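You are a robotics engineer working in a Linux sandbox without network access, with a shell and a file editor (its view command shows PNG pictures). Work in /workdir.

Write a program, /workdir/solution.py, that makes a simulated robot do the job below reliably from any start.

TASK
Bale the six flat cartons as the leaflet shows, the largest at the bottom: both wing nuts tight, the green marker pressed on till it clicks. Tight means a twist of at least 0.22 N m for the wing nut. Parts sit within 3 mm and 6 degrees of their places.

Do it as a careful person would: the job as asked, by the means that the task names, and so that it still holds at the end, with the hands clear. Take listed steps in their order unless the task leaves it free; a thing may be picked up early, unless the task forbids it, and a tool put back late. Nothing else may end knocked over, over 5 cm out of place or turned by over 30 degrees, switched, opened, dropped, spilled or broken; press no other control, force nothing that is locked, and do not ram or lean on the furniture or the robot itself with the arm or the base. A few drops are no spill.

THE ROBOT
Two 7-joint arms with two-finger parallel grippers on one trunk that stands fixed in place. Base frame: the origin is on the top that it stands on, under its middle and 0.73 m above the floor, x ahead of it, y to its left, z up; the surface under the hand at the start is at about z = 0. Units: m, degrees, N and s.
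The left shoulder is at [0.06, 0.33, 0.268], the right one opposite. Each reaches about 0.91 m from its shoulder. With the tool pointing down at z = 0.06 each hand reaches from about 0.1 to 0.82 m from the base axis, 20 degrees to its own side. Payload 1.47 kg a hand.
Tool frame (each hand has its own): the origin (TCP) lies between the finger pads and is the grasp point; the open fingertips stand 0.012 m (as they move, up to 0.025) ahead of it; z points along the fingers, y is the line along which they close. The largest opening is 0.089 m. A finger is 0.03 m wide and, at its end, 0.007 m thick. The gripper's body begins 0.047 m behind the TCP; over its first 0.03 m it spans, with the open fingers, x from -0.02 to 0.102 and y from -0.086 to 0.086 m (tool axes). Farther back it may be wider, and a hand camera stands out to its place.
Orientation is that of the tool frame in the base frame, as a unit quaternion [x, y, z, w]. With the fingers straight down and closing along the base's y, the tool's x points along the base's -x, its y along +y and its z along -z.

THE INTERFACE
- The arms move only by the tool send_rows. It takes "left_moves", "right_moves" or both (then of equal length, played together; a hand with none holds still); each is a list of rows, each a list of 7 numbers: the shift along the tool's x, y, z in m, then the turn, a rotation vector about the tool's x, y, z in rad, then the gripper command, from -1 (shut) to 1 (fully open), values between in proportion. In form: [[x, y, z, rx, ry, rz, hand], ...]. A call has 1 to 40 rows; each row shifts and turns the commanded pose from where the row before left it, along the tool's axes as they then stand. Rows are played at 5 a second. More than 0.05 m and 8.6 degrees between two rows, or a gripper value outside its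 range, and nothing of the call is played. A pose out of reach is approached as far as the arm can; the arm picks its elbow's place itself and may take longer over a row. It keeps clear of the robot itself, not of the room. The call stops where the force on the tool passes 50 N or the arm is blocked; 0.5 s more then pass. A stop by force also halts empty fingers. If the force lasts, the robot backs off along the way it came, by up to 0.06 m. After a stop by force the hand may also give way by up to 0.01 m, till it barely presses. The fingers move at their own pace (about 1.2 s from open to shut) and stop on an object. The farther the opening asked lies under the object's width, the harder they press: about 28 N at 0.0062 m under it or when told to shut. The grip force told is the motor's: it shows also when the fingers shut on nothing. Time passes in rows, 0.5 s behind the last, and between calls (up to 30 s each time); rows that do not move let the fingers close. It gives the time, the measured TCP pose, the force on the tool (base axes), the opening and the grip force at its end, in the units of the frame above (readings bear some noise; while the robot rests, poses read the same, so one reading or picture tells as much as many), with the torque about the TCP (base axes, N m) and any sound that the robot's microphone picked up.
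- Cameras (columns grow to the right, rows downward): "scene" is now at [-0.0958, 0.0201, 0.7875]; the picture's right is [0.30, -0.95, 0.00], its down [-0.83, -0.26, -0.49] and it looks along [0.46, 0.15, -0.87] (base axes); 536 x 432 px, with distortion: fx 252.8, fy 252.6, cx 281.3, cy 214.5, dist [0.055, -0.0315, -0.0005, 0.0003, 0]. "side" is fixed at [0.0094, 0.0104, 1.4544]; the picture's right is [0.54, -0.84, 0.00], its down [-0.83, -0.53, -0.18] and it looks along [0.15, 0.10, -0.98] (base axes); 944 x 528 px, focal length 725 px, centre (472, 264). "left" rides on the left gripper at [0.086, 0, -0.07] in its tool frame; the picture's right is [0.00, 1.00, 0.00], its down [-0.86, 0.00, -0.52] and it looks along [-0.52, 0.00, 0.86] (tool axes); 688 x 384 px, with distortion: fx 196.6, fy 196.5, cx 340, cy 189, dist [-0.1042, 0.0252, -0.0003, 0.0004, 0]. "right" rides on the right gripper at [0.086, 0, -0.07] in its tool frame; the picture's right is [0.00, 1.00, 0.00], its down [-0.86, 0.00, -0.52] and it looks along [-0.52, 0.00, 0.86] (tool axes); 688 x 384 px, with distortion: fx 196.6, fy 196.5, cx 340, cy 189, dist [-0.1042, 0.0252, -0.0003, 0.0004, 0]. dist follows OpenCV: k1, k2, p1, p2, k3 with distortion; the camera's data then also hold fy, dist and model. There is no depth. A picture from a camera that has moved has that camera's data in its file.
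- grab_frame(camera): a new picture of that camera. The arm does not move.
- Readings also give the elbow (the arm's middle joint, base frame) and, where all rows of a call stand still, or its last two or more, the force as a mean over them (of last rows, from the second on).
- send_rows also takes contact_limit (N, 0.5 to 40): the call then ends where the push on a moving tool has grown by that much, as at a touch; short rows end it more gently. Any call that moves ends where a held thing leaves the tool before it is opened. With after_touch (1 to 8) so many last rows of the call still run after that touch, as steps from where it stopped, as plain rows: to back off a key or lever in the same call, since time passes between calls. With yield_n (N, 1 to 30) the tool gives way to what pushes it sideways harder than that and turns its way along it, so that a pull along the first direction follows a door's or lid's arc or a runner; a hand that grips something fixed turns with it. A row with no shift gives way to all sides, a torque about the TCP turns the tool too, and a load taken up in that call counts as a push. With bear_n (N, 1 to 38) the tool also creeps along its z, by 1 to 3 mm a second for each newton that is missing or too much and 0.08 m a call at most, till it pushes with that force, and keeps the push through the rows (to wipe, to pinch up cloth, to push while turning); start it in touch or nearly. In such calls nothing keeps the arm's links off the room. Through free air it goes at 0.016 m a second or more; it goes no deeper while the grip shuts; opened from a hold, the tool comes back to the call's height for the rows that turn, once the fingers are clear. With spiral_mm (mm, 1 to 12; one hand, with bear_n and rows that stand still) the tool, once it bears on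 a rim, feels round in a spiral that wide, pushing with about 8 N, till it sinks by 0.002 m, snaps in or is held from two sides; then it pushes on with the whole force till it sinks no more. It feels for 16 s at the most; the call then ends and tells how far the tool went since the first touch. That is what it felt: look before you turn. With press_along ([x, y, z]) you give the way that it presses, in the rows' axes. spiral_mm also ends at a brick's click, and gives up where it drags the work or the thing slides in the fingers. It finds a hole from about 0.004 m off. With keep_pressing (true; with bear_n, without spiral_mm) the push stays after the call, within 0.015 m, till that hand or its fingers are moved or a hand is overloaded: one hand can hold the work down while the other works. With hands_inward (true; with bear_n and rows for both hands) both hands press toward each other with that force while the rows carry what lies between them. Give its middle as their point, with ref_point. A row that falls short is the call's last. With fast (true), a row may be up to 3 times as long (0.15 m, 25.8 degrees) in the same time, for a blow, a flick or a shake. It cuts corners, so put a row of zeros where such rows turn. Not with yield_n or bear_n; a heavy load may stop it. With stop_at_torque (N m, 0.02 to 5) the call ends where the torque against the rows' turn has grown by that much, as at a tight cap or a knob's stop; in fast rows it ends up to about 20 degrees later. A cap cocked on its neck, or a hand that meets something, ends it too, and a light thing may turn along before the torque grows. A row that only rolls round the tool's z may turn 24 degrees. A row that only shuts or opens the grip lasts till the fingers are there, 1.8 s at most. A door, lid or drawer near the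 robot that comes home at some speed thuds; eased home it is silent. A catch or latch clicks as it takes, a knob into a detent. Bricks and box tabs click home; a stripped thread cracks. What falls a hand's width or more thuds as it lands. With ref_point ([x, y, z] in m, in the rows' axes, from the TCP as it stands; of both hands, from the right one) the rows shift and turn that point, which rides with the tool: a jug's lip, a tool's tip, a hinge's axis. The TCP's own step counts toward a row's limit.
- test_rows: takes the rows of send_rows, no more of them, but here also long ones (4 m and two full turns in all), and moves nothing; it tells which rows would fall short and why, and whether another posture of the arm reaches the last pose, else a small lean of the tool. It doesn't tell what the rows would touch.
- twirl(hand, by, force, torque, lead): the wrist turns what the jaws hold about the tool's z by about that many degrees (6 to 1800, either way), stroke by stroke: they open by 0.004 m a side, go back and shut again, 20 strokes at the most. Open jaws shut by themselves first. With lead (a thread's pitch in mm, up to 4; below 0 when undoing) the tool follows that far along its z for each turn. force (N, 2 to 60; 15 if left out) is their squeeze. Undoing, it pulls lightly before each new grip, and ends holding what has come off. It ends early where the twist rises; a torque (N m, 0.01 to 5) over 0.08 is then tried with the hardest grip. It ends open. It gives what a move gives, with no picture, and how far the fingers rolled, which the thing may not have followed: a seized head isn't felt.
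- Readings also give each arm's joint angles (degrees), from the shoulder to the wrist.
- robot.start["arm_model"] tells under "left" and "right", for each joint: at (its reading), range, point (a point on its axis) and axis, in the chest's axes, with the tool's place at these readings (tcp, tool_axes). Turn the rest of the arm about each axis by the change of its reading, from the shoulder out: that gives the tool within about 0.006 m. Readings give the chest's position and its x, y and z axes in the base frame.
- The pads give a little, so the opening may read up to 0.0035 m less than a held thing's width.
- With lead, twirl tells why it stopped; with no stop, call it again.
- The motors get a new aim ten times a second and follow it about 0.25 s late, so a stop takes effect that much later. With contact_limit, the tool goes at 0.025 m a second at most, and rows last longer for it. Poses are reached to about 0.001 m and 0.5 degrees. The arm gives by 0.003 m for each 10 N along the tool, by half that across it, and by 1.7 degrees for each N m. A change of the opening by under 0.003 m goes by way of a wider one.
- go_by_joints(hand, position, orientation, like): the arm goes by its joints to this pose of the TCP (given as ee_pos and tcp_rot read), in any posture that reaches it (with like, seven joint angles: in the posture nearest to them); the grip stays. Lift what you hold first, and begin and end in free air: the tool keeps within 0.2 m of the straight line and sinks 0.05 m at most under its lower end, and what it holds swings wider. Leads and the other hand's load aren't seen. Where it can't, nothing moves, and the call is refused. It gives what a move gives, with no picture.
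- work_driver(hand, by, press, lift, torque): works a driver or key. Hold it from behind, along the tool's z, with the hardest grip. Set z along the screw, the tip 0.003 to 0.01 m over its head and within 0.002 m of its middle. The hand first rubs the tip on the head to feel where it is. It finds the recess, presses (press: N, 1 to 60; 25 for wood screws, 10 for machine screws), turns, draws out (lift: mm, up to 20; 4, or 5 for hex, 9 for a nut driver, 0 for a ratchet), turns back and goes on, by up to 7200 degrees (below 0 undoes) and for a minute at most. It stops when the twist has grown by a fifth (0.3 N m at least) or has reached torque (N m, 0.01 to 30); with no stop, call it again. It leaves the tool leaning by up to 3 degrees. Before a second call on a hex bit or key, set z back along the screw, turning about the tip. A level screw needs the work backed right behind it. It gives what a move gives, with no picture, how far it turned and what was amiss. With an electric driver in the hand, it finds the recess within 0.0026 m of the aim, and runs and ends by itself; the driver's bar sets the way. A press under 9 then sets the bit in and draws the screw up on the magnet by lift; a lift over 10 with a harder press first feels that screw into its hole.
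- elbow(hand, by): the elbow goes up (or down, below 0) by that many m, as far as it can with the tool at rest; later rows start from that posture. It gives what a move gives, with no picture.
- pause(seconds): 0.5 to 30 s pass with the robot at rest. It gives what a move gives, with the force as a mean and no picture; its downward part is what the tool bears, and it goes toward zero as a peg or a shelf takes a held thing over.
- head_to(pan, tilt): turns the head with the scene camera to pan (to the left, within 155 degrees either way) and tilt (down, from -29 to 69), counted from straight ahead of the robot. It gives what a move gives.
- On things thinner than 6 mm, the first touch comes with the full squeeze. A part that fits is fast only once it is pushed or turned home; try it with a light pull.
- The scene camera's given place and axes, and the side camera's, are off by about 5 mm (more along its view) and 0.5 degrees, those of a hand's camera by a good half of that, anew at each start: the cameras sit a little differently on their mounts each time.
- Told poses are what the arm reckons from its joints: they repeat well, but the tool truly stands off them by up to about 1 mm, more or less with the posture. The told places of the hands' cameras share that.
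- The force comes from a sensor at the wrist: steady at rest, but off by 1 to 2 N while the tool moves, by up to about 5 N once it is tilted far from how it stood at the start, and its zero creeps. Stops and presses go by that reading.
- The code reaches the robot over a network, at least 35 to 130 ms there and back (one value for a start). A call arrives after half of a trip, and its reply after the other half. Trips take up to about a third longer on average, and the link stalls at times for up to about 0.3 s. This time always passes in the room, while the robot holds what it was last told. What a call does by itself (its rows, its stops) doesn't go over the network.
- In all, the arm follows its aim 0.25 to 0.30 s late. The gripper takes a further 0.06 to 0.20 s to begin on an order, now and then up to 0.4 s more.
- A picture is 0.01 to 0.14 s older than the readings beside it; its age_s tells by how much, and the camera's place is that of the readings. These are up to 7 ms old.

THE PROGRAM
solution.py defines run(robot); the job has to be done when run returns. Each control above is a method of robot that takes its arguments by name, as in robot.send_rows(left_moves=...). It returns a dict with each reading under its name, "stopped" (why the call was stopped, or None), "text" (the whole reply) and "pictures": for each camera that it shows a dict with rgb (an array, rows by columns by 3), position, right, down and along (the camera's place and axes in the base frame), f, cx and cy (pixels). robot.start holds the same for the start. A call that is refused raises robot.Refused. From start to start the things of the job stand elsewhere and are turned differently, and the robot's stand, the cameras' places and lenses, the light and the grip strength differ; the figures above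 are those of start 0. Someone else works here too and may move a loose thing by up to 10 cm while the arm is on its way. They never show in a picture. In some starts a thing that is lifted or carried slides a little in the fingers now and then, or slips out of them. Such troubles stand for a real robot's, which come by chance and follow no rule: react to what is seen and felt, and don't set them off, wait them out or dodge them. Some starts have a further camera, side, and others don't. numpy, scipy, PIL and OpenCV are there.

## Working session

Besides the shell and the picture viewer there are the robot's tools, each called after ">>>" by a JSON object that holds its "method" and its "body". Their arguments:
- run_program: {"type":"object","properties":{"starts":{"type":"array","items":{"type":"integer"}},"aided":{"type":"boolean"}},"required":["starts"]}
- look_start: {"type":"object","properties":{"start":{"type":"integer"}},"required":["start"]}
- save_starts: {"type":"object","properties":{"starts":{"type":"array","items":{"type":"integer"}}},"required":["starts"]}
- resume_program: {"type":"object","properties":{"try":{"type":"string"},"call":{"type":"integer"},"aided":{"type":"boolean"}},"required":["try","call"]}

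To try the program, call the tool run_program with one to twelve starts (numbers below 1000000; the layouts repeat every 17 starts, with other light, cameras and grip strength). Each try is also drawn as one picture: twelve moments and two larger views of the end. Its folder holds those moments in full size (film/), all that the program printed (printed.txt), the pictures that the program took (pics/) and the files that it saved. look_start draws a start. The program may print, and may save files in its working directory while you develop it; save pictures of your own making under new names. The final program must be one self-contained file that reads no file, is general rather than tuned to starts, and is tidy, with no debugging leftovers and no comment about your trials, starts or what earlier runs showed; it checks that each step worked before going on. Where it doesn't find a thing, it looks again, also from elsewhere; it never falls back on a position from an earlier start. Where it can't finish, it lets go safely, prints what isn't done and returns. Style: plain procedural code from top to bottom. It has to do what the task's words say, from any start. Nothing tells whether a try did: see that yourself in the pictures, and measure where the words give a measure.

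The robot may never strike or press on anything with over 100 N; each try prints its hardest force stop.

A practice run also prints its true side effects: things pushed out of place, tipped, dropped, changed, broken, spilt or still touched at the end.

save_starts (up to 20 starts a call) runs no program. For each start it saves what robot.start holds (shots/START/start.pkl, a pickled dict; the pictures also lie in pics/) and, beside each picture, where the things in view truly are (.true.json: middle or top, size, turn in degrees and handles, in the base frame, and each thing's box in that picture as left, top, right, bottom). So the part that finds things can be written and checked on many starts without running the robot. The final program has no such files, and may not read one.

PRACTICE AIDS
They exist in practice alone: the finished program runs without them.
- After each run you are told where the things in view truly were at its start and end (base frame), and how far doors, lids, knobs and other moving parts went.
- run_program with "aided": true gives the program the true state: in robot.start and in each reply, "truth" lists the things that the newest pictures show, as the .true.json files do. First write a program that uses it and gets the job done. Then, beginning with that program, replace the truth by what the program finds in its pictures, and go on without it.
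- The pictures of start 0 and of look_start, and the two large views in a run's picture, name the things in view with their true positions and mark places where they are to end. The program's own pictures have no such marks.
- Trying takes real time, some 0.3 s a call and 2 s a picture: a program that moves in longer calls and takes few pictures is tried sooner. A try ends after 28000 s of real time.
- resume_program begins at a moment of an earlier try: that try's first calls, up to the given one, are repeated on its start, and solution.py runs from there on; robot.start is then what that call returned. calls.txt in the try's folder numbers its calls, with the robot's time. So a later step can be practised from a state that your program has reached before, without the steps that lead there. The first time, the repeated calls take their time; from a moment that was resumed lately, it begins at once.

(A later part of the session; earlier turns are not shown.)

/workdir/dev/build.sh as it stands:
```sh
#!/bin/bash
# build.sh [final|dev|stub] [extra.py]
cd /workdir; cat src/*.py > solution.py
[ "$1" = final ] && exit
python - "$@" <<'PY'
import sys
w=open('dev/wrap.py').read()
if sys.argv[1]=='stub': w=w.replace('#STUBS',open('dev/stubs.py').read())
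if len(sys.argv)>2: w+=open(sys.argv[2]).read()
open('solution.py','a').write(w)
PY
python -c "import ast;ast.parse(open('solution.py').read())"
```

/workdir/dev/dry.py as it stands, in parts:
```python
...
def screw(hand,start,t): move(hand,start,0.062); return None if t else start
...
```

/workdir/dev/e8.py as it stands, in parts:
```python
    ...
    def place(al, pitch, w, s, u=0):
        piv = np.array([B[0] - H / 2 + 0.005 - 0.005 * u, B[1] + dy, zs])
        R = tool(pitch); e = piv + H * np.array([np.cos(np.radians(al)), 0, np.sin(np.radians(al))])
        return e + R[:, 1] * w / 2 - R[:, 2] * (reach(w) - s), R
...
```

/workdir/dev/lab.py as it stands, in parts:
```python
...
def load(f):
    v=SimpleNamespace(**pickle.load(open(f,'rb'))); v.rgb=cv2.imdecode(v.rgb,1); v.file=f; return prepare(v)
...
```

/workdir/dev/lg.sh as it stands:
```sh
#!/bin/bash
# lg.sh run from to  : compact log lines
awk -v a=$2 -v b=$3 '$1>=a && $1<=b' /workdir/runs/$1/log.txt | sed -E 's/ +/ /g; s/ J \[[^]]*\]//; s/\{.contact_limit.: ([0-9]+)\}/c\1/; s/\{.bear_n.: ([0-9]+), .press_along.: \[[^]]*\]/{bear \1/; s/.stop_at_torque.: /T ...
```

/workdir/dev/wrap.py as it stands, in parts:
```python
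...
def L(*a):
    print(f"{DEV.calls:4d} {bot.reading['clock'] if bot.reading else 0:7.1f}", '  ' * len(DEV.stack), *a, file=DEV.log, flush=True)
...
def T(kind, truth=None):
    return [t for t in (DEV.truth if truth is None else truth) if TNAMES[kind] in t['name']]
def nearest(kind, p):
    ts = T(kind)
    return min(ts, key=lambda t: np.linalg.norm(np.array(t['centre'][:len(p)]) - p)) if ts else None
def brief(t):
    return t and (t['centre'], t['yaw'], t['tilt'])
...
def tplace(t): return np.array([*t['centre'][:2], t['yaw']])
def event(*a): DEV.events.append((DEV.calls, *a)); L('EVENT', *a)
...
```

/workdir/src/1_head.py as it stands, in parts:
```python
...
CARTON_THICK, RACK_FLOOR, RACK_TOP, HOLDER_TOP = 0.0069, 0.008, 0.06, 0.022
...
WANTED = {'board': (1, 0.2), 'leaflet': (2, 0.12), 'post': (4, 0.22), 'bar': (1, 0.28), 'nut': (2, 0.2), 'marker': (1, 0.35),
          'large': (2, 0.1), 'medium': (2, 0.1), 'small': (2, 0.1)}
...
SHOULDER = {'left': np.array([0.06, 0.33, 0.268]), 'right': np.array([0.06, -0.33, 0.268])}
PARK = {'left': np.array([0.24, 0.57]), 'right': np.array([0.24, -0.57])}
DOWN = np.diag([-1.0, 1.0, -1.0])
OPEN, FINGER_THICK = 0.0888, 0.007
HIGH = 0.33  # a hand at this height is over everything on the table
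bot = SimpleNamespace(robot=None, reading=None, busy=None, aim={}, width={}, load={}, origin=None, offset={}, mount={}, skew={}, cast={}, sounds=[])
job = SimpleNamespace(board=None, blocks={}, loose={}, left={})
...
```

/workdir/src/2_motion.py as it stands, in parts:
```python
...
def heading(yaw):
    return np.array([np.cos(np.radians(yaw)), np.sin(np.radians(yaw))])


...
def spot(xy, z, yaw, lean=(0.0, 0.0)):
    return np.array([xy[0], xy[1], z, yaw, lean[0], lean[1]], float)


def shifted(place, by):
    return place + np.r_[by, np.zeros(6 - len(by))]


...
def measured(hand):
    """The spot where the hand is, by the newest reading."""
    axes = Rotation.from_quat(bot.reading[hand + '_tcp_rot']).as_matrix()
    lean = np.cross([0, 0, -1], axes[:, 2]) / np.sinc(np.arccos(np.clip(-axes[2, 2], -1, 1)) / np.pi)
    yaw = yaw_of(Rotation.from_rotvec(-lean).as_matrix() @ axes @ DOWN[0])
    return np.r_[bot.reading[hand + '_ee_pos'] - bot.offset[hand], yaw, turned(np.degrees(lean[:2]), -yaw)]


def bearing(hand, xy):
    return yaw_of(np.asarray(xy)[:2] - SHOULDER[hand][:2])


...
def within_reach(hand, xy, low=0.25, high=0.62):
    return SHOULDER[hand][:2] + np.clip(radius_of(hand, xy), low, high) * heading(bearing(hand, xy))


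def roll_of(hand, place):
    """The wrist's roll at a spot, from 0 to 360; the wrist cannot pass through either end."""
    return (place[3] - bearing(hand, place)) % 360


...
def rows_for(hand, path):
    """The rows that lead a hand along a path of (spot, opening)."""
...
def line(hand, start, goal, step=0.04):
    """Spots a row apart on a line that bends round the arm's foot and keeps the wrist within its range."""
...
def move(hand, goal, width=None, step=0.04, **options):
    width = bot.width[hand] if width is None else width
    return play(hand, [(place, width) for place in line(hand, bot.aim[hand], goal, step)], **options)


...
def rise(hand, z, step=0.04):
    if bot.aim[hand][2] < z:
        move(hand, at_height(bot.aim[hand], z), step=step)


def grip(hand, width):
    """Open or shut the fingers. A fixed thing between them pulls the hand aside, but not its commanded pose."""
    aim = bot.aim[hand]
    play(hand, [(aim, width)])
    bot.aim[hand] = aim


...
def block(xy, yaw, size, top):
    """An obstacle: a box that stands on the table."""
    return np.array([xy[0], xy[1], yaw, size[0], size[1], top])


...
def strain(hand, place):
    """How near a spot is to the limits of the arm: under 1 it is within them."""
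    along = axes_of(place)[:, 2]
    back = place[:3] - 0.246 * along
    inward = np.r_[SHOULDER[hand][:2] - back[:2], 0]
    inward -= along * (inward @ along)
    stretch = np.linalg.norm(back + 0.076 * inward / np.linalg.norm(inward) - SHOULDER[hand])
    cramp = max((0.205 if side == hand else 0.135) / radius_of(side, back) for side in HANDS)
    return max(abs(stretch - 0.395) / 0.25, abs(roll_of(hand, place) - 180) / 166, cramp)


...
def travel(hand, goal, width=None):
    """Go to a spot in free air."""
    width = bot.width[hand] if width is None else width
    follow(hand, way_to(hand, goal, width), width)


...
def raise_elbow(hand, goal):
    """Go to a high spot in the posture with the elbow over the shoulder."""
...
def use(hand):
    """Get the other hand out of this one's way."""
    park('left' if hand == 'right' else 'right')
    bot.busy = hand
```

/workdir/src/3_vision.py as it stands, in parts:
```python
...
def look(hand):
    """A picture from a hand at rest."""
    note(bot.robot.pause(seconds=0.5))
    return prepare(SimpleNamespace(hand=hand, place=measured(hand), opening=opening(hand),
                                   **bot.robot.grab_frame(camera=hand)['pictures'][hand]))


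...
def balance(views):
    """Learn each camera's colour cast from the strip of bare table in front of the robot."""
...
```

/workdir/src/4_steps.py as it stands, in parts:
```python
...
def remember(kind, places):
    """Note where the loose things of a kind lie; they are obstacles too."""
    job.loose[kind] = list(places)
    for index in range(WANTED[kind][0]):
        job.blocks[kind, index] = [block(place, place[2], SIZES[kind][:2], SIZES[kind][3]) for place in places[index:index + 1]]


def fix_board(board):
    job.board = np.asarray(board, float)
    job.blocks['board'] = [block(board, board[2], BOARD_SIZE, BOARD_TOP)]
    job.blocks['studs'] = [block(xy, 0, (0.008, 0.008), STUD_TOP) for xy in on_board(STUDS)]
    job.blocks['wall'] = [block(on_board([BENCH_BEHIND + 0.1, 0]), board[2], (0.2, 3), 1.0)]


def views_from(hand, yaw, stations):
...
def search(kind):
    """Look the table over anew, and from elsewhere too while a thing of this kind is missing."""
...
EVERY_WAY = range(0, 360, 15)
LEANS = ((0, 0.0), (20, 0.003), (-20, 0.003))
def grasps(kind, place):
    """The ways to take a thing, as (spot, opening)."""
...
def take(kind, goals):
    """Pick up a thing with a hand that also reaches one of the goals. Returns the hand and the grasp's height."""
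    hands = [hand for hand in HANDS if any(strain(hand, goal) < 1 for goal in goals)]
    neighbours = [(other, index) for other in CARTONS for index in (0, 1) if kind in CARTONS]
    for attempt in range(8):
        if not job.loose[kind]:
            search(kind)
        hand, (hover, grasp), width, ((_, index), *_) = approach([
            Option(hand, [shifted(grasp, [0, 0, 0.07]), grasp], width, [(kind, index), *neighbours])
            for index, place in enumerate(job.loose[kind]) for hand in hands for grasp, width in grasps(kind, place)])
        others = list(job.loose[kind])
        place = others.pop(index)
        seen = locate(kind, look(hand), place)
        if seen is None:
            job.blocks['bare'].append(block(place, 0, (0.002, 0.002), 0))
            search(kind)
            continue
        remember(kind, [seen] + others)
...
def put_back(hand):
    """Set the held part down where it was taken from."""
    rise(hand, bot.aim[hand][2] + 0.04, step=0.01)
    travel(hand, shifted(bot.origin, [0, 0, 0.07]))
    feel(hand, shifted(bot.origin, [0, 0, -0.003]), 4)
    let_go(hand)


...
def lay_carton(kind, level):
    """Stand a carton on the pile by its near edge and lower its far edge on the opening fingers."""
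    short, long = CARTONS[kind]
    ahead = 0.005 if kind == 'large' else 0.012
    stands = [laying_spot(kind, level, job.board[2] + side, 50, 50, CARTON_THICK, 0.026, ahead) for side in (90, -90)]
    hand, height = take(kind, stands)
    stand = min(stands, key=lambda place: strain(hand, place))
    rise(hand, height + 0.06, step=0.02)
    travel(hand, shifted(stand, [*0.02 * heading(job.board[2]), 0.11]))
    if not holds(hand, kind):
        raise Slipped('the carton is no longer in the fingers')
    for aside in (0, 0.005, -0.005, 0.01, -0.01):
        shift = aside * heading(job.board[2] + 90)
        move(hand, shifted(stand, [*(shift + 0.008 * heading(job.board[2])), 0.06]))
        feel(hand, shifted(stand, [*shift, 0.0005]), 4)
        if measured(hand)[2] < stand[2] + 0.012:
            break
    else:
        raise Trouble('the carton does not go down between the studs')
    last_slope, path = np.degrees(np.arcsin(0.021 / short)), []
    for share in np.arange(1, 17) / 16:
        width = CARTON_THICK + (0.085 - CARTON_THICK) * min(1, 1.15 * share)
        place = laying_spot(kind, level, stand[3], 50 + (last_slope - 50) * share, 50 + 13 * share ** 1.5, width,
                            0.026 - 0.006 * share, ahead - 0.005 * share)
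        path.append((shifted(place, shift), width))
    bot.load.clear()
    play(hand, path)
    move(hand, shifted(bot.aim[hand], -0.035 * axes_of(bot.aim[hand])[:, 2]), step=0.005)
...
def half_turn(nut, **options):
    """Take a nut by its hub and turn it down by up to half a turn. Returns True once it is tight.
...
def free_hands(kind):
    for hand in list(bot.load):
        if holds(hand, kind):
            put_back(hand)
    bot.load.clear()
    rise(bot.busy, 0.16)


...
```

```bash
cd /workdir && dev/lg.sh 030_start3 66 84 260 | cut -c1-260; dev/lg.sh 030_start1 540 551 260
```

```text
 66 118.7 . r 14 [0.2838, 0.1497, 0.1697] a [20, 0, 0] w 0.0888 F [-0.6, -0.3, 0.0] Mz -0.01 
 67 122.1 . r 0 elbow [0.2846, 0.1497, 0.1703] a [20, 0, 0] w 0.0888 F [-0.3, 0.1, -0.2] Mz -0.02 
 69 124.6 look 16 calibrate_right
 70 124.6 . r 5 [0.2843, 0.1493, 0.3308] a [20, 0, 0] w 0.0888 F [-0.2, 0.1, -0.6] Mz -0.01 
 70 126.3 < calibrate [0.2646 0.1497 0.0038]
 70 126.3 board [ 0.2649 0.1502 -0.0068] offsets {'right': array([-0.0003, -0.0004, 0.0003]), 'left': array([ 0.0003, 0.0004, -0.0002])} leaflets [array([ 0.5632, -0.6354, -0.6 ]), array([ 0.5535, 0.097 , -3.7 ])] ([0.554, 0.109, 0.133], -94.0, 0)
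 70 126.3 stock post [array([ 0.1698, -0.1595, 0. ]), array([ 0.17 , -0.111, 0. ]), array([ 0.2172, -0.1595, 0. ]), array([ 0.2177, -0.111 , 0. ])] [array([-1.3, -0.5, -0. ]), array([-1., 0., -0.]), array([-1.8, -0.5, -0. ]), array([-1.3, 0. , -0. ])]
 70 126.3 stock large [array([ 0.2647, 0.5149, -0.1 ]), array([0.2622, 0.4502, 0.1 ])] [array([-0.3, -7.1, -0.1]), array([-2.8, -3.8, 0.1])]
 70 126.3 stock medium [array([0.2647, 0.4892, 0.4 ]), array([0.2975, 0.3894, 0. ])] [array([-0.3, -2.8, 0.4]), array([32.5, -0.6, 0. ])]
 70 126.3 EVENT stock medium [[-0.3, -2.8, 0.4], [32.5, -0.6, 0.0]]
 70 126.3 stock small [array([0.2647, 0.3567, 0.3 ]), array([ 0.2652, 0.4249, -0.1 ])] [array([-0.3, 0.7, 0.3]), array([ 0.2, 0.9, -0.1])]
 70 126.3 stock bar [array([ 0.2572, -0.0345, -3.1 ])] [array([ 0.2, -0.5, -0.1])]
 70 126.3 stock nut [array([ 0.3338, -0.1477, -25. ]), array([ 0.3425, -0.2475, -36. ])] [array([-0.2, 0.3, -1. ]), array([-0.5, 0.5, 0. ])]
 70 126.3 stock marker [array([ 0.3962, -0.181 , 0. ])] [array([0.2, 0. , 0. ])]
 70 126.3 > set_post [0.1629 0.2102]
 70 126.3 > take post
 71 126.3 . r 1 [0.2846, 0.1494, 0.3308] a [20, 0, 0] w 0.0319 F [-0.3, -0.1, 0.0] Mz -0.01 
 73 156.0 . r 34 [0.2169, -0.1107, 0.13] a [135, 0, 0] w 0.0319 F [-0.2, 0.0, 0.0] Mz -0.01 
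 74 163.4 . r 0 elbow [0.2172, -0.1105, 0.13] a [135, 0, 0] w 0.0319 F [-0.2, 0.0, 0.0] Mz -0.01 
 74 164.8 chose right [ 0.2177 -0.111 0.06 135. 0. 0. ] 0.032 room 0.0088 strain 0.79
 76 165.8 look 17 take_post
 76 165.8 > locate post [ 0.2177 -0.111 0. ]
 76 165.8 truth ([0.219, -0.111, 0.043], 90.0, 0) score 0.47 err [-0.3 0.5 -0. ]
 76 165.8 < locate [ 0.2188 -0.1105 0. ]
 77 165.8 . r 1 [0.2182, -0.1106, 0.1048] a [135, 0, 0] w 0.0319 F [-0.2, -0.2, 0.0] Mz -0.01 
 78 166.8 . r 12 c5 [0.218, -0.1108, 0.0604] a [135, 0, 0] w 0.0319 F [-0.4, 0.0, 0.0] Mz -0.02 
 79 169.8 . r 1 [0.2187, -0.11, 0.0605] a [135, 0, 0] w 0.0161 F [-0.1, -0.1, -0.1] Mz -0.01 
 79 171.1 < take ('right', np.float64(0.06007513242729123))
 80 171.1 . r 3 [0.2184, -0.1104, 0.1006] a [135, 0, 0] w 0.0161 F [-0.4, -0.3, -0.7] Mz -0.02 
 80 172.3 > fit right post [0.1629 0.2102] 0.057075132427291224 0.02 0.003
 81 172.3 TEST right hand would fall short: row 11 (row 11: the arm would meet the other arm; short by 0.016 m and 1.0 degrees; no clear posture reaches the last pose from her
 82 172.3 TEST right hand would fall short: row 11 (row 11: the arm would meet the other arm; short by 0.016 m and 1.0 degrees; no clear posture reaches the last pose from her
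 83 172.3 TEST right hand would fall short: row 11 (row 11: the arm would meet the other arm; short by 0.016 m and 0.0 degrees; no clear posture reaches the last pose from her
 84 172.3 TEST right hand would fall short: row 11 (row 11: the arm would meet the other arm; short by 0.016 m and 1.0 degrees; no clear posture reaches the last pose from her
 541 1066.8 look 64 search_nut
 542 1066.8 . l 8 [0.3506, 0.4404, 0.3311] a [90, 0, 0] w 0.0883 F [0.1, 0.0, 0.2] Mz -0.01 
 543 1069.2 . l 0 elbow [0.3501, 0.4402, 0.3316] a [90, 0, 0] w 0.0883 F [-0.1, -0.4, 0.3] Mz 0.0 
 545 1071.7 look 65 search_nut
 545 1071.7 board [ 0.3151 0.0992 -0.088 ] offsets {'right': array([0.0008, 0.0015, 0.0001]), 'left': array([-0.0008, -0.0015, 0.0008])} leaflets [array([ 0.6156, -0.6873, -0.4 ]), array([0.5631, 0.1925, 1.2 ])] ([0.563, 0.194, 0.133], -89.0, 0)
 545 1071.7 stock post [] []
 545 1071.7 stock large [] []
 545 1071.7 stock medium [] []
 545 1071.7 stock small [] []
 545 1071.7 stock bar [] []
 545 1071.7 stock nut [array([ 0.3013, -0.0715, -17. ])] [array([ -1.7, -3.5, -50. ])]
 545 1071.7 stock marker [array([ 0.4623, -0.1895, 0. ])] [array([ 0.3, -1.5, 0. ])]
 545 1071.7 > start_nut [0.3153 0.2192]
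 545 1071.7 > take nut
 545 1071.7 ! take Trouble('no hand can get there')
 545 1071.7 ! start_nut Trouble('no hand can get there')
 545 1071.7 > search nut
 546 1071.7 . l 14 [0.2404, 0.5701, 0.331] a [173, 0, 0] w 0.0883 F [0.1, -0.6, 0.2] Mz 0.0 
 547 1083.7 . r 18 [0.3498, -0.2689, 0.331] a [-90, 0, 0] w 0.0883 F [0.2, -0.2, -1.2] Mz -0.01 
 549 1089.1 look 66 search_nut
 550 1089.1 . r 8 [0.3497, -0.0689, 0.331] a [-90, 0, 0] w 0.0883 F [0.5, -0.2, -1.2] Mz -0.01 
```

```bash
cd /workdir && grep TEST runs/030_start3/log.txt | sed -E 's/.*TEST//' | cut -c1-110 | sort | uniq -c | sort -rn | head; grep -E "chose|^ +[0-9]+ +[0-9.]+ +! " runs/030_start3/log.txt | cut -c1-150 | head -20; cat dev/dry.py; grep -n "test_rows" -A3 runs/030_start3/calls.txt | head -5
```

```text
      3  right hand would fall short: row 11 (row 11: the arm would meet the other arm; short by 0.016 m and 1.0 degre
      2  right hand would fall short: row 25, 26, 27, 28, 29, 30, 31, 32, 33, 34, 35, 36 (row 25: the arm would meet t
      2  right hand would fall short: row 12 (row 12: the arm would meet the other arm; short by 0.033 m and 6.0 degre
      2  right hand would fall short: row 11 (row 11: the arm would meet the other arm; short by 0.03 m and 2.0 degree
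      2  right hand would fall short: row 11 (row 11: the arm would meet the other arm; short by 0.016 m and 2.0 degre
      1  right hand would fall short: row 35, 36, 37 (row 35: the arm would meet the other arm; short by 0.01 m and 8.
      1  right hand would fall short: row 35, 36, 37 (row 35: the arm would meet the other arm; short by 0.005 m and 4
      1  right hand would fall short: row 34, 35, 36, 37 (row 34: the arm would meet the other arm; short by 0.004 m a
      1  right hand would fall short: row 34, 35 (row 34: the arm would meet the other arm; short by 0.01 m and 8.0 de
      1  right hand would fall short: row 33, 34, 35 (row 33: the arm would meet the other arm; short by 0.01 m and 8.
  74   164.8        chose right [  0.2177  -0.111    0.06   135.       0.       0.    ] 0.032 room 0.0088 strain 0.79
 100   172.3      ! fit Trouble('no hand can get there')
 100   172.3    ! set_post Trouble('no hand can get there')
 137   261.5        chose right [  0.218   -0.1115   0.06   225.       0.       0.    ] 0.032 room 0.0090 strain 0.79
 163   269.0      ! fit Trouble('no hand can get there')
 163   269.0    ! set_post Trouble('no hand can get there')
 199   351.9        chose right [  0.2172  -0.1112   0.06   135.       0.       0.    ] 0.032 room 0.0083 strain 0.79
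 225   359.4      ! fit Trouble('no hand can get there')
 225   359.4    ! set_post Trouble('no hand can get there')
 263   447.9        chose right [  0.218   -0.1112   0.06   135.       0.       0.    ] 0.032 room 0.0088 strain 0.79
 289   455.5      ! fit Trouble('no hand can get there')
 289   455.5    ! set_post Trouble('no hand can get there')
 321   506.9  ! bale Trouble('the guide post could not be fitted')
# offline planning check: perfect kinematics, no physics
import glob,json,sys,pickle,traceback
src=''.join(open(f).read() for f in sorted(glob.glob('/workdir/src/*.py'))); exec(src)
np.set_printoptions(precision=3,suppress=True,linewidth=200)
def layout(s):
    ts={}
    for f in glob.glob(f'/workdir/shots/{s}/pics/*.true.json'):
        d=json.load(open(f)); d=d['things'] if isinstance(d,dict) else d
        for t in d: ts[(t['name'],tuple(t.get('centre',[])))]=t
    return list(ts.values())
TNAMES = {'post': 'guide post', 'bar': 'press bar', 'nut': 'wing nut', 'marker': 'bale marker', 'large': 'large flat', 'medium': 'medium flat', 'small': 'small flat', 'leaflet': 'leaflet'}
def T(kind): return [t for t in TR if TNAMES[kind] in t['name']]
def tplace(t): return np.array([*t['centre'][:2], t['yaw']])
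LOG=[]; W={'left':0,'right':0}
def play(hand,path,**o):
    if not path: return
    st=max(strain(hand,p) for p,w in path)
    if st>1.02: LOG.append(f'STRAIN {st:.2f} {hand} {[f.name for f in traceback.extract_stack()[-5:-1]]}')
    bot.aim[hand]=path[-1][0].copy(); bot.width[hand]=path[-1][1]; N[0]+=len(path)
def measured(hand): return bot.aim[hand].copy()
def opening(hand): return max(bot.width[hand],0.0)
def holds(h,k): return True
def look(hand): return SimpleNamespace(hand=hand,place=measured(hand))
def feel(hand,goal,force):
    move(hand,goal); return traceback.extract_stack()[-2].name=='calibrate'
def raise_elbow(hand,goal): bot.aim[hand]=goal
def fit_mount(*a): return BOARD()
def balance(v): pass
def in_reach(*a): return True
def BOARD(): return np.r_[np.mean([t['centre'][:2] for t in T('post')],0)+[.07,.285],0]
def locate(kind,view,place): return place
def held(*a): return 0
CNT=[0]
def off_centre(*a):
    CNT[0]+=1
    return np.ones(3)*[0,.004,-.004][CNT[0]%3]
def screw(hand,start,t): move(hand,start,0.062); return None if t else start
def press(hand,f,**o): bot.sounds.append('x')
def find(views,kind,around=None):
    B=BOARD()
    if kind=='board': return [B]
    if kind=='leaflet':
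        t=(T('leaflet') or [dict(centre=[0.6,0.33],yaw=-90)])[0]
        return [np.r_[np.array(t['centre'][:2])-0.0765*heading(t['yaw']+90),t['yaw']+90],B+[.225,-.78,0]]
    if kind in CARTONS: return [B+[0,y,0] for y in dict(small=(.206,.274),medium=(.24,.342),large=(.304,.372))[kind]]
    return [tplace(t)*[1,1,kind not in('post','marker')] for t in T(kind)]
_ap=approach
def approach(options):
    r=_ap(options); room=clearance(r.spots,hand_points(r.hand,r.width),r.skip); fr=traceback.extract_stack()
    st=max(strain(r[0],p) for p in r[1])
    if room<0.005 or r[1][0][5] or st>.93: LOG.append(f'{fr[-3].name}/{fr[-2].name} {r[0]} {r[1][-1]} room {room:.4f} strain {st:.2f}')
    return r
def search(kind): raise KeyError(sys.exc_info()[1])
def free_hands(kind): pass
class R:
    Refused=KeyError
if __name__=='__main__':
  for s in map(int,sys.argv[1:]) if len(sys.argv)>1 else range(17):
    TR=layout(s); job.blocks.clear(); bot.load.clear(); job.loose.clear(); bot.busy=None; job.board=None; LOG.clear(); N=[0]; CNT[0]=0
    bot.reading={h+k:v for h in HANDS for k,v in (('_elbow',[0,0,1]),('_joint angles',[0]*7))}
    for h in HANDS: bot.aim[h]=spot(PARK[h],HIGH,0); bot.width[h]=OPEN
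    R.start=bot.reading
    try: run(R); res='ok'
    except Exception as e: res=repr(e)+str([f.name for f in traceback.extract_tb(e.__traceback__)][2:])
    print(s,res,N); 
    for l in dict.fromkeys(LOG): print('    ',l)
72:72 156.1 s test_rows
73-73 163.4 s send_rows
74-74 164.8 s elbow
75-75 165.8 s pause
--
```

View /workdir/runs/030_start4/film.png

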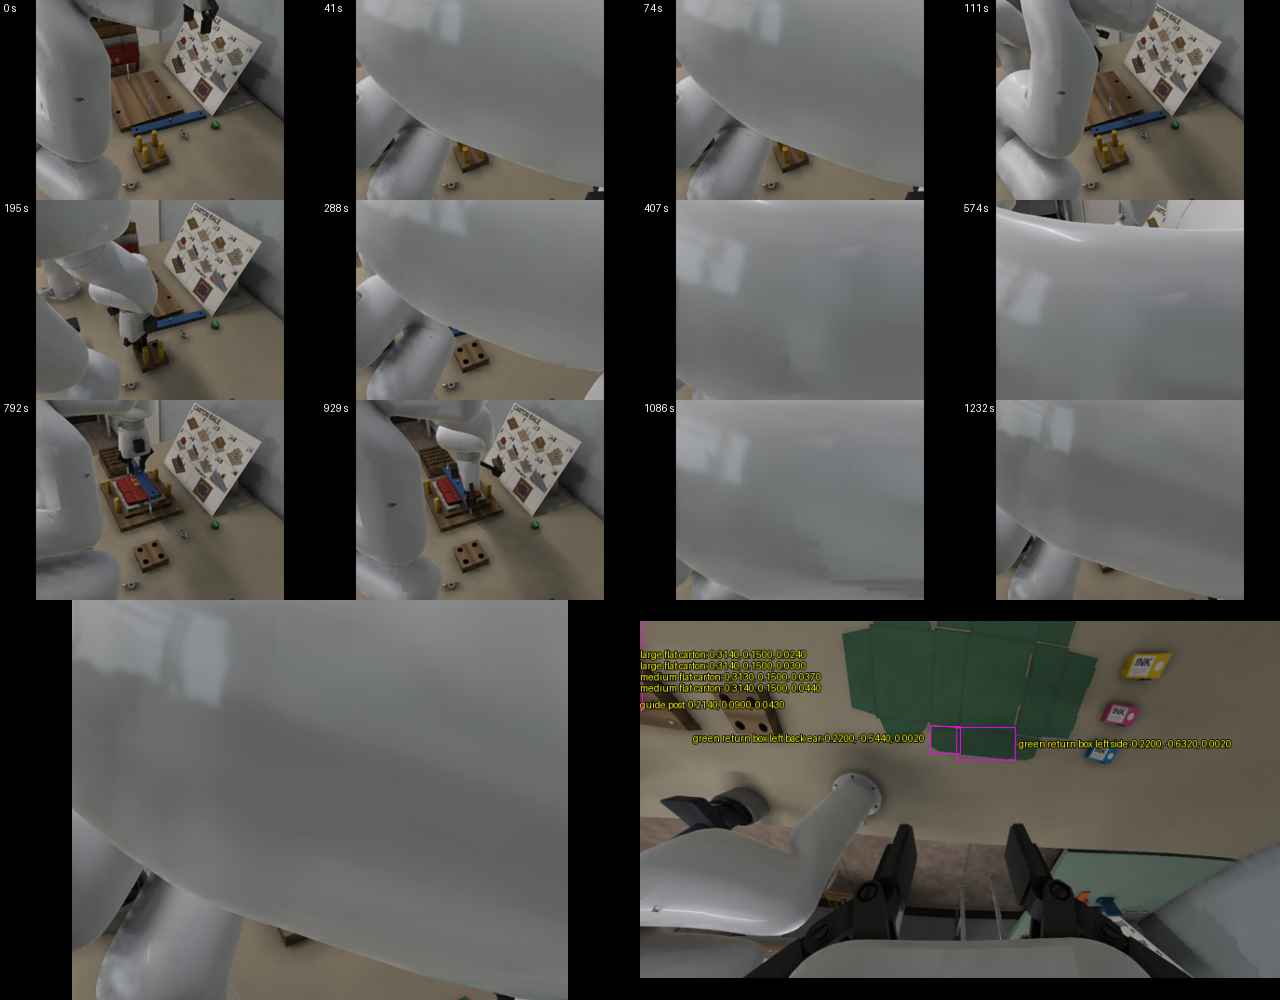

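```bash
cd /workdir
python - <<'EOF'
def sub(f,a,b):
    s=open(f).read(); assert s.count(a)==1,(f,a,s.count(a)); open(f,'w').write(s.replace(a,b))
H,M,V,S=['/workdir/src/'+n for n in ('1_head.py','2_motion.py','3_vision.py','4_steps.py')]
sub(H,"OPEN, FINGER_THICK = 0.0888, 0.007","OPEN, FINGER_THICK = 0.0888, 0.0065")
sub(M,"(0.205 if side == hand else 0.135)","(0.205 if side == hand else 0.185)")
sub(S,"ahead = 0.005 if kind == 'large' else 0.012","ahead = 0.005 if kind == 'large' else 0.015")
sub(S,"np.arcsin(0.021 / short)","np.arcsin(0.023 / short)")
sub(S,'''    hands = [hand for hand in HANDS if any(strain(hand, goal) < 1 for goal in goals)]
''','''    reaches = {(hand, lean): any(strain(hand, shifted(goal, [0, 0, 0, 0, 0, lean])) < 0.97 for goal in goals)
               for hand in HANDS for lean, _ in LEANS}
''')
sub(S,"for index, place in enumerate(job.loose[kind]) for hand in hands for grasp, width in grasps(kind, place)])",
      "for index, place in enumerate(job.loose[kind]) for grasp, width in grasps(kind, place)\n            for hand in HANDS if reaches[hand, grasp[5]]])")
sub('/workdir/dev/dry.py',"def screw(hand,start,t): move(hand,start,0.062); return None if t else start","def half_turn(nut,**o): move(nut.hand,nut.start,0.062); return True")
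sub('/workdir/dev/dry.py',"def free_hands(kind): pass","def free_hands(kind): pass\ndef grip(hand,w): bot.width[hand]=w")
EOF
python dev/dry.py 2>&1 | cut -c1-170; cat dev/stubs.py | head -40
```

```text
0 ok [2627]
     set_post/fit right [0.213 0.21  0.102 0.    0.    0.   ] room 0.0130 strain 0.95
1 ok [2656]
     start_nut/take left [ 0.209 -0.278  0.031 50.     0.    20.   ] room 0.0173 strain 0.79
     start_nut/fit left [  0.315   0.22    0.156 266.666   0.     20.   ] room 0.0134 strain 0.66
2 ok [2611]
     set_marker/take right [  0.645  -0.139   0.032  90.      0.    -20.   ] room 0.0192 strain 0.65
     set_marker/fit right [  0.315   0.1     0.146 165.      0.    -20.   ] room 0.0154 strain 0.45
Not finished: no hand can get there
3 Trouble('no hand can get there')['bale', 'square_carton', 'push_edge', 'approach', 'approach'] [672]
     set_post/take right [  0.219  -0.111   0.063 225.      0.    -20.   ] room 0.0065 strain 0.58
     set_post/fit right [  0.163   0.21    0.105 135.      0.    -20.   ] room 0.0130 strain 0.76
4 ok [2733]
     set_post/fit right [0.213 0.21  0.102 0.    0.    0.   ] room 0.0130 strain 0.95
     set_bar/take right [  0.395  -0.031   0.028 175.      0.      0.   ] room 0.0011 strain 0.46
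     start_nut/take left [  0.159  -0.205   0.031 188.      0.    -20.   ] room 0.0155 strain 0.81
     start_nut/fit left [  0.315   0.27    0.156  96.759   0.    -20.   ] room 0.0135 strain 0.68
5 ok [2656]
Not finished: no hand can get there
6 Trouble('no hand can get there')['bale', 'square_carton', 'push_edge', 'approach', 'approach'] [695]
     set_post/take right [  0.269   0.039   0.063 225.      0.    -20.   ] room 0.0065 strain 0.52
     set_post/fit right [  0.213   0.36    0.105 135.      0.    -20.   ] room 0.0130 strain 0.86
     set_post/take right [  0.269  -0.009   0.063 195.      0.    -20.   ] room 0.0128 strain 0.46
     set_post/fit right [  0.213   0.24    0.105 165.      0.    -20.   ] room 0.0130 strain 0.71
     square_carton/push_edge left [0.27  0.416 0.046 0.    0.    0.   ] room 0.0110 strain 0.97
7 ok [2710]
     start_nut/take left [  0.546  -0.088   0.031  32.      0.    -20.   ] room 0.0034 strain 0.65
     start_nut/fit left [  0.315   0.22    0.156  86.666   0.    -20.   ] room 0.0134 strain 0.65
8 ok [2683]
9 ok [2565]
     set_marker/take right [  0.605  -0.121   0.032 120.      0.    -20.   ] room 0.0152 strain 0.55
     set_marker/fit right [  0.315   0.1     0.146 165.      0.    -20.   ] room 0.0154 strain 0.45
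10 ok [2656]
     start_nut/take left [  0.511  -0.129   0.031  59.      0.    -20.   ] room 0.0254 strain 0.81
     start_nut/fit left [  0.315   0.22    0.156  86.666   0.    -20.   ] room 0.0134 strain 0.65
11 ok [2536]
     set_post/take left [ 0.221 -0.259  0.063 30.     0.    20.   ] room 0.0128 strain 0.71
     set_post/fit left [ 0.417 -0.01   0.105 75.     0.    20.   ] room 0.0130 strain 0.45
12 ok [2593]
     set_post/take right [  0.269  -0.061   0.063 225.      0.    -20.   ] room 0.0065 strain 0.48
     set_post/fit right [  0.213   0.26    0.105 150.      0.    -20.   ] room 0.0130 strain 0.73
     square_carton/push_edge right [  0.22    0.2     0.046 -90.      0.      0.   ] room 0.0103 strain 0.97
     square_carton/push_edge right [  0.22    0.2     0.053 -90.      0.      0.   ] room 0.0172 strain 0.97
     start_nut/fit right [  0.315   0.32    0.153 328.58    0.      0.   ] room 0.0135 strain 0.96
13 ok [2628]
     set_post/take right [  0.269  -0.061   0.063 225.      0.    -20.   ] room 0.0065 strain 0.48
     set_post/fit right [  0.213   0.26    0.105 150.      0.    -20.   ] room 0.0130 strain 0.73
     square_carton/push_edge right [  0.22    0.2     0.046 -90.      0.      0.   ] room 0.0103 strain 0.97
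     square_carton/push_edge right [  0.22    0.2     0.053 -90.      0.      0.   ] room 0.0172 strain 0.97
     set_bar/take right [0.344 0.015 0.028 5.    0.    0.   ] room 0.0040 strain 0.81
     start_nut/fit right [  0.315   0.32    0.153 358.58    0.      0.   ] room 0.0135 strain 0.96
14 ok [2600]
     set_bar/take right [  0.35   -0.08    0.028 182.      0.      0.   ] room 0.0013 strain 0.54
Not finished: no hand can get there
15 Trouble('no hand can get there')['bale', 'square_carton', 'push_edge', 'approach', 'approach'] [695]
     set_post/take right [  0.269   0.039   0.063 225.      0.    -20.   ] room 0.0065 strain 0.52
     set_post/fit right [  0.213   0.36    0.105 135.      0.    -20.   ] room 0.0130 strain 0.86
     set_post/take right [  0.269  -0.009   0.063 195.      0.    -20.   ] room 0.0128 strain 0.46
     set_post/fit right [  0.213   0.24    0.105 165.      0.    -20.   ] room 0.0130 strain 0.71
     square_carton/push_edge left [0.27  0.416 0.046 0.    0.    0.   ] room 0.0110 strain 0.97
16 ok [2573]
     set_bar/take right [  0.276  -0.083   0.028 165.      0.      0.   ] room 0.0020 strain 0.63
def tplace(t): return np.array([*t['centre'][:2], t['yaw']])
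def is_loose(kind, t):
    if job.board is None: return True
    q = np.abs(turned(np.array(t['centre'][:2]) - job.board[:2], -job.board[2]))
    return not (q[0] < 0.12 and q[1] < 0.145)
def take_stock(views):
    truth = {(t['name'], tuple(t['centre'])): t for v in views for t in v.truth}.values()
    if job.board is None:
        fix_board([*(np.mean([t['centre'][:2] for t in T('post', truth)], 0) + [0.07, 0.285]), 0])
        job.blocks['holder'] = [block(job.board[:2] - [0.07, 0.285], 0, (0.09, 0.09), 0.022)]
        t = (T('leaflet', truth) or [dict(centre=[0.6, job.board[1]], yaw=-90)])[0]; out = heading(t['yaw'] + 90)
        job.blocks['leaflet'] = [block(np.array(t['centre'][:2]) + out * (k * 0.17 / 6 / 2), t['yaw'] + 90, (0.193 - k * 0.17 / 6, 0.42), 0.265 * (k + 1) / 6) for k in range(6)]
        job.blocks['wall'] = [block((0.83, 0), 0, (0.2, 3), 1.0)]
    for kind in ('post', 'bar', 'nut', 'marker', *CARTONS):
        remember(kind, sorted([tplace(t) * [1, 1, kind not in ('post', 'marker')] for t in T(kind, truth) if is_loose(kind, t)], key=lambda p: p[1]))
        L('stock', kind, [brief(t) for t in T(kind, truth)])
def search(kind):
    take_stock(survey())
    if not job.loose[kind]: raise Trouble('no ' + kind)
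def fit_mount(hand, views):
    L('offset', bot.offset[hand])
def locate(kind, view, place):
    t = nearest(kind, place[:2]); L('truth', brief(t))
    if t is None or np.linalg.norm(tplace(t)[:2] - place[:2]) > 0.12 or not is_loose(kind, t): return None
    if np.linalg.norm(tplace(t)[:2] - place[:2]) > 0.004: DEV.events.append((DEV.calls, kind, 'moved', (tplace(t) - place).round(3).tolist()))
    if t['tilt'] > 20 and kind not in CARTONS or t['tilt'] < 70 and kind in CARTONS: raise Trouble(kind + ' lies wrong ' + str(brief(t)))
    return np.array([*t['centre'][:2], 0 if kind in ('post', 'marker') else place[2] + wrap(t['yaw'] - place[2], 180)])
def held(kind, view, drop):
    t = nearest(kind, view.place[:3]); rel = np.r_[turned(np.array(t['centre'][:2]) - view.place[:2], -view.place[3]), t['centre'][2] - view.place[2]]
    L('truth held', brief(t), rel, round(wrap(t['yaw'] - view.place[3], 180), 1))
    return rel[:2]
def overhang(kind, level, view):
    t = max([t for t in T(kind) if not is_loose(kind, t)], key=lambda t: t['centre'][2]); L('truth', brief(t)); d = np.array(t['centre'][:2]) - job.board[:2]
    if t['tilt'] > 5 or abs(t['centre'][2] - level - 0.0035) > 0.004: raise Trouble('carton lies wrong ' + str(brief(t)))
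    e = abs(np.radians(wrap(t['yaw'] - 90, 180))) * 0.03
    return {(0, 1): d[1], (0, -1): -d[1], (1, 0): d[0] + e * (d[0] > 0), (-1, 0): -d[0] + e * (d[0] <= 0)}
```

```bash
cd /workdir && cat > dev/quick.py <<'EOF'

# ---- dev: set the job up from the truth, without calibration
def truth_ready():
    for hand in HANDS:
        raise_elbow(hand, spot(PARK[hand], HIGH, bearing(hand, PARK[hand]) + 180))
    t = bot.robot.start['truth']; ts = list(t['things'] if isinstance(t, dict) else t)
    vs = views_from('right', -90, [np.array([0.35, -0.1])]) + views_from('left', 90, [np.array([0.35, 0.33])])
    balance(vs)
    ts = list({(t['name'], tuple(np.round(np.array(t['centre']) / 0.004))): t for t in ts + [t for v in vs for t in v.truth]}.values())
    fix_board([*(np.mean([t['centre'][:2] for t in T('post', ts)], 0) + [0.07, 0.285]), 0])
    job.blocks['holder'] = [block(job.board[:2] - [0.07, 0.285], 0, (0.09, 0.09), 0.022)]
    t = (T('leaflet', ts) or [dict(centre=[0.6, job.board[1]], yaw=-90)])[0]; out = heading(t['yaw'] + 90)
    job.blocks['leaflet'] = [block(np.array(t['centre'][:2]) + out * (k * 0.17 / 6 / 2), t['yaw'] + 90, (0.193 - k * 0.17 / 6, 0.42), 0.265 * (k + 1) / 6) for k in range(6)]
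    for kind in job.left:
        remember(kind, [tplace(t) * [1, 1, kind not in ('post', 'marker')] for t in T(kind, ts)][:WANTED[kind][0]])
    for kind, ys in dict(small=(.206, .274), medium=(.24, .342), large=(.301, .366)).items():
        remember(kind, [job.board + [0, y, 0] for y in ys])
        job.blocks['rack'] += [block(p, 0, (0.11, 0.036), RACK_TOP) for p in job.loose[kind]]
EOF
cat > dev/x4.py <<'EOF'
exec_quick = None
def reach_map():
    import re
    for hand in HANDS:
        use(hand); travel(hand, spot([0.36, 0.2], 0.3, bearing(hand, [0.36, 0.2]) + 180), 0)
        for bear in (-50, -15, 15):
            for z in (0.047, 0.1):
                row = []
                for lean in (0, 20):
                    for yaw in (90, 180, 270, 0):
                        rs = np.arange(0.3, 0.09, -0.008)
                        sp = [spot(SHOULDER['left'][:2] + r * heading(bear), z, yaw, lean * heading(bear + 90 - yaw)) for r in rs]
                        if abs(roll_of(hand, sp[-1]) - 180) > 160 or abs(roll_of(hand, sp[0]) - 180) > 160: row.append('  -  '); continue
                        first = line(hand, bot.aim[hand], sp[0]); first = first[::-1][::len(first) // 12 + 1][::-1]
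                        text = bot.robot.r.test_rows(**rows_for(hand, [(p, 0) for p in first + sp[1:]]))['text']
                        m = re.search(r'short: row (\d+)', text)
                        row.append('ok' if not m else '%.3f%s' % (rs[max(0, int(m[1]) - len(first))], 'o' if 'other arm' in text else 's' if 'meet' in text else 'r'))
                L('REACH', hand, bear, z, row)
def bale():
    truth_ready()
    if abs(job.board[1] - 0.1) < 0.01 and abs(job.loose['marker'][0][0] - 0.462) < 0.003: reach_map()
    for kind, n in (('large', 6), ('post', 6), ('bar', 3), ('marker', 3), ('nut', 3)):
        try:
            goal = spot(job.board, 0.3, 90)
            hand, h = take(kind, [goal] if kind == 'large' else [spot(job.board, 0.15, y) for y in EVERY_WAY]) if kind != 'large' else take(kind, [spot([0.36, 0.2], 0.27, 90)])
            rise(hand, h + 0.06, step=0.02); home = bot.aim[hand].copy()
            there = spot([0.36, 0.2], 0.3, 90, (40, 0)) if kind == 'large' else spot([0.33, 0.1], 0.16, home[3])
            for i in range(n):
                travel(hand, there if i % 2 == 0 else home)
            v = look(hand); t = nearest(kind, v.place[:3]); L('HELD', kind, brief(t), v.place)
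            put_back(hand)
        except Trouble as e:
            bot.load.clear(); at = measured(bot.busy); rise(bot.busy, 0.25); travel(bot.busy, spot(within_reach(bot.busy, at), 0.3, at[3]), OPEN); v = look(bot.busy)
            event(kind, str(e), at.round(3).tolist(), [brief(t) for t in T(kind)])
EOF
cat dev/quick.py dev/x4.py > /tmp/x.py; bash dev/build.sh dev /tmp/x.py
```

```text
(no output)
```

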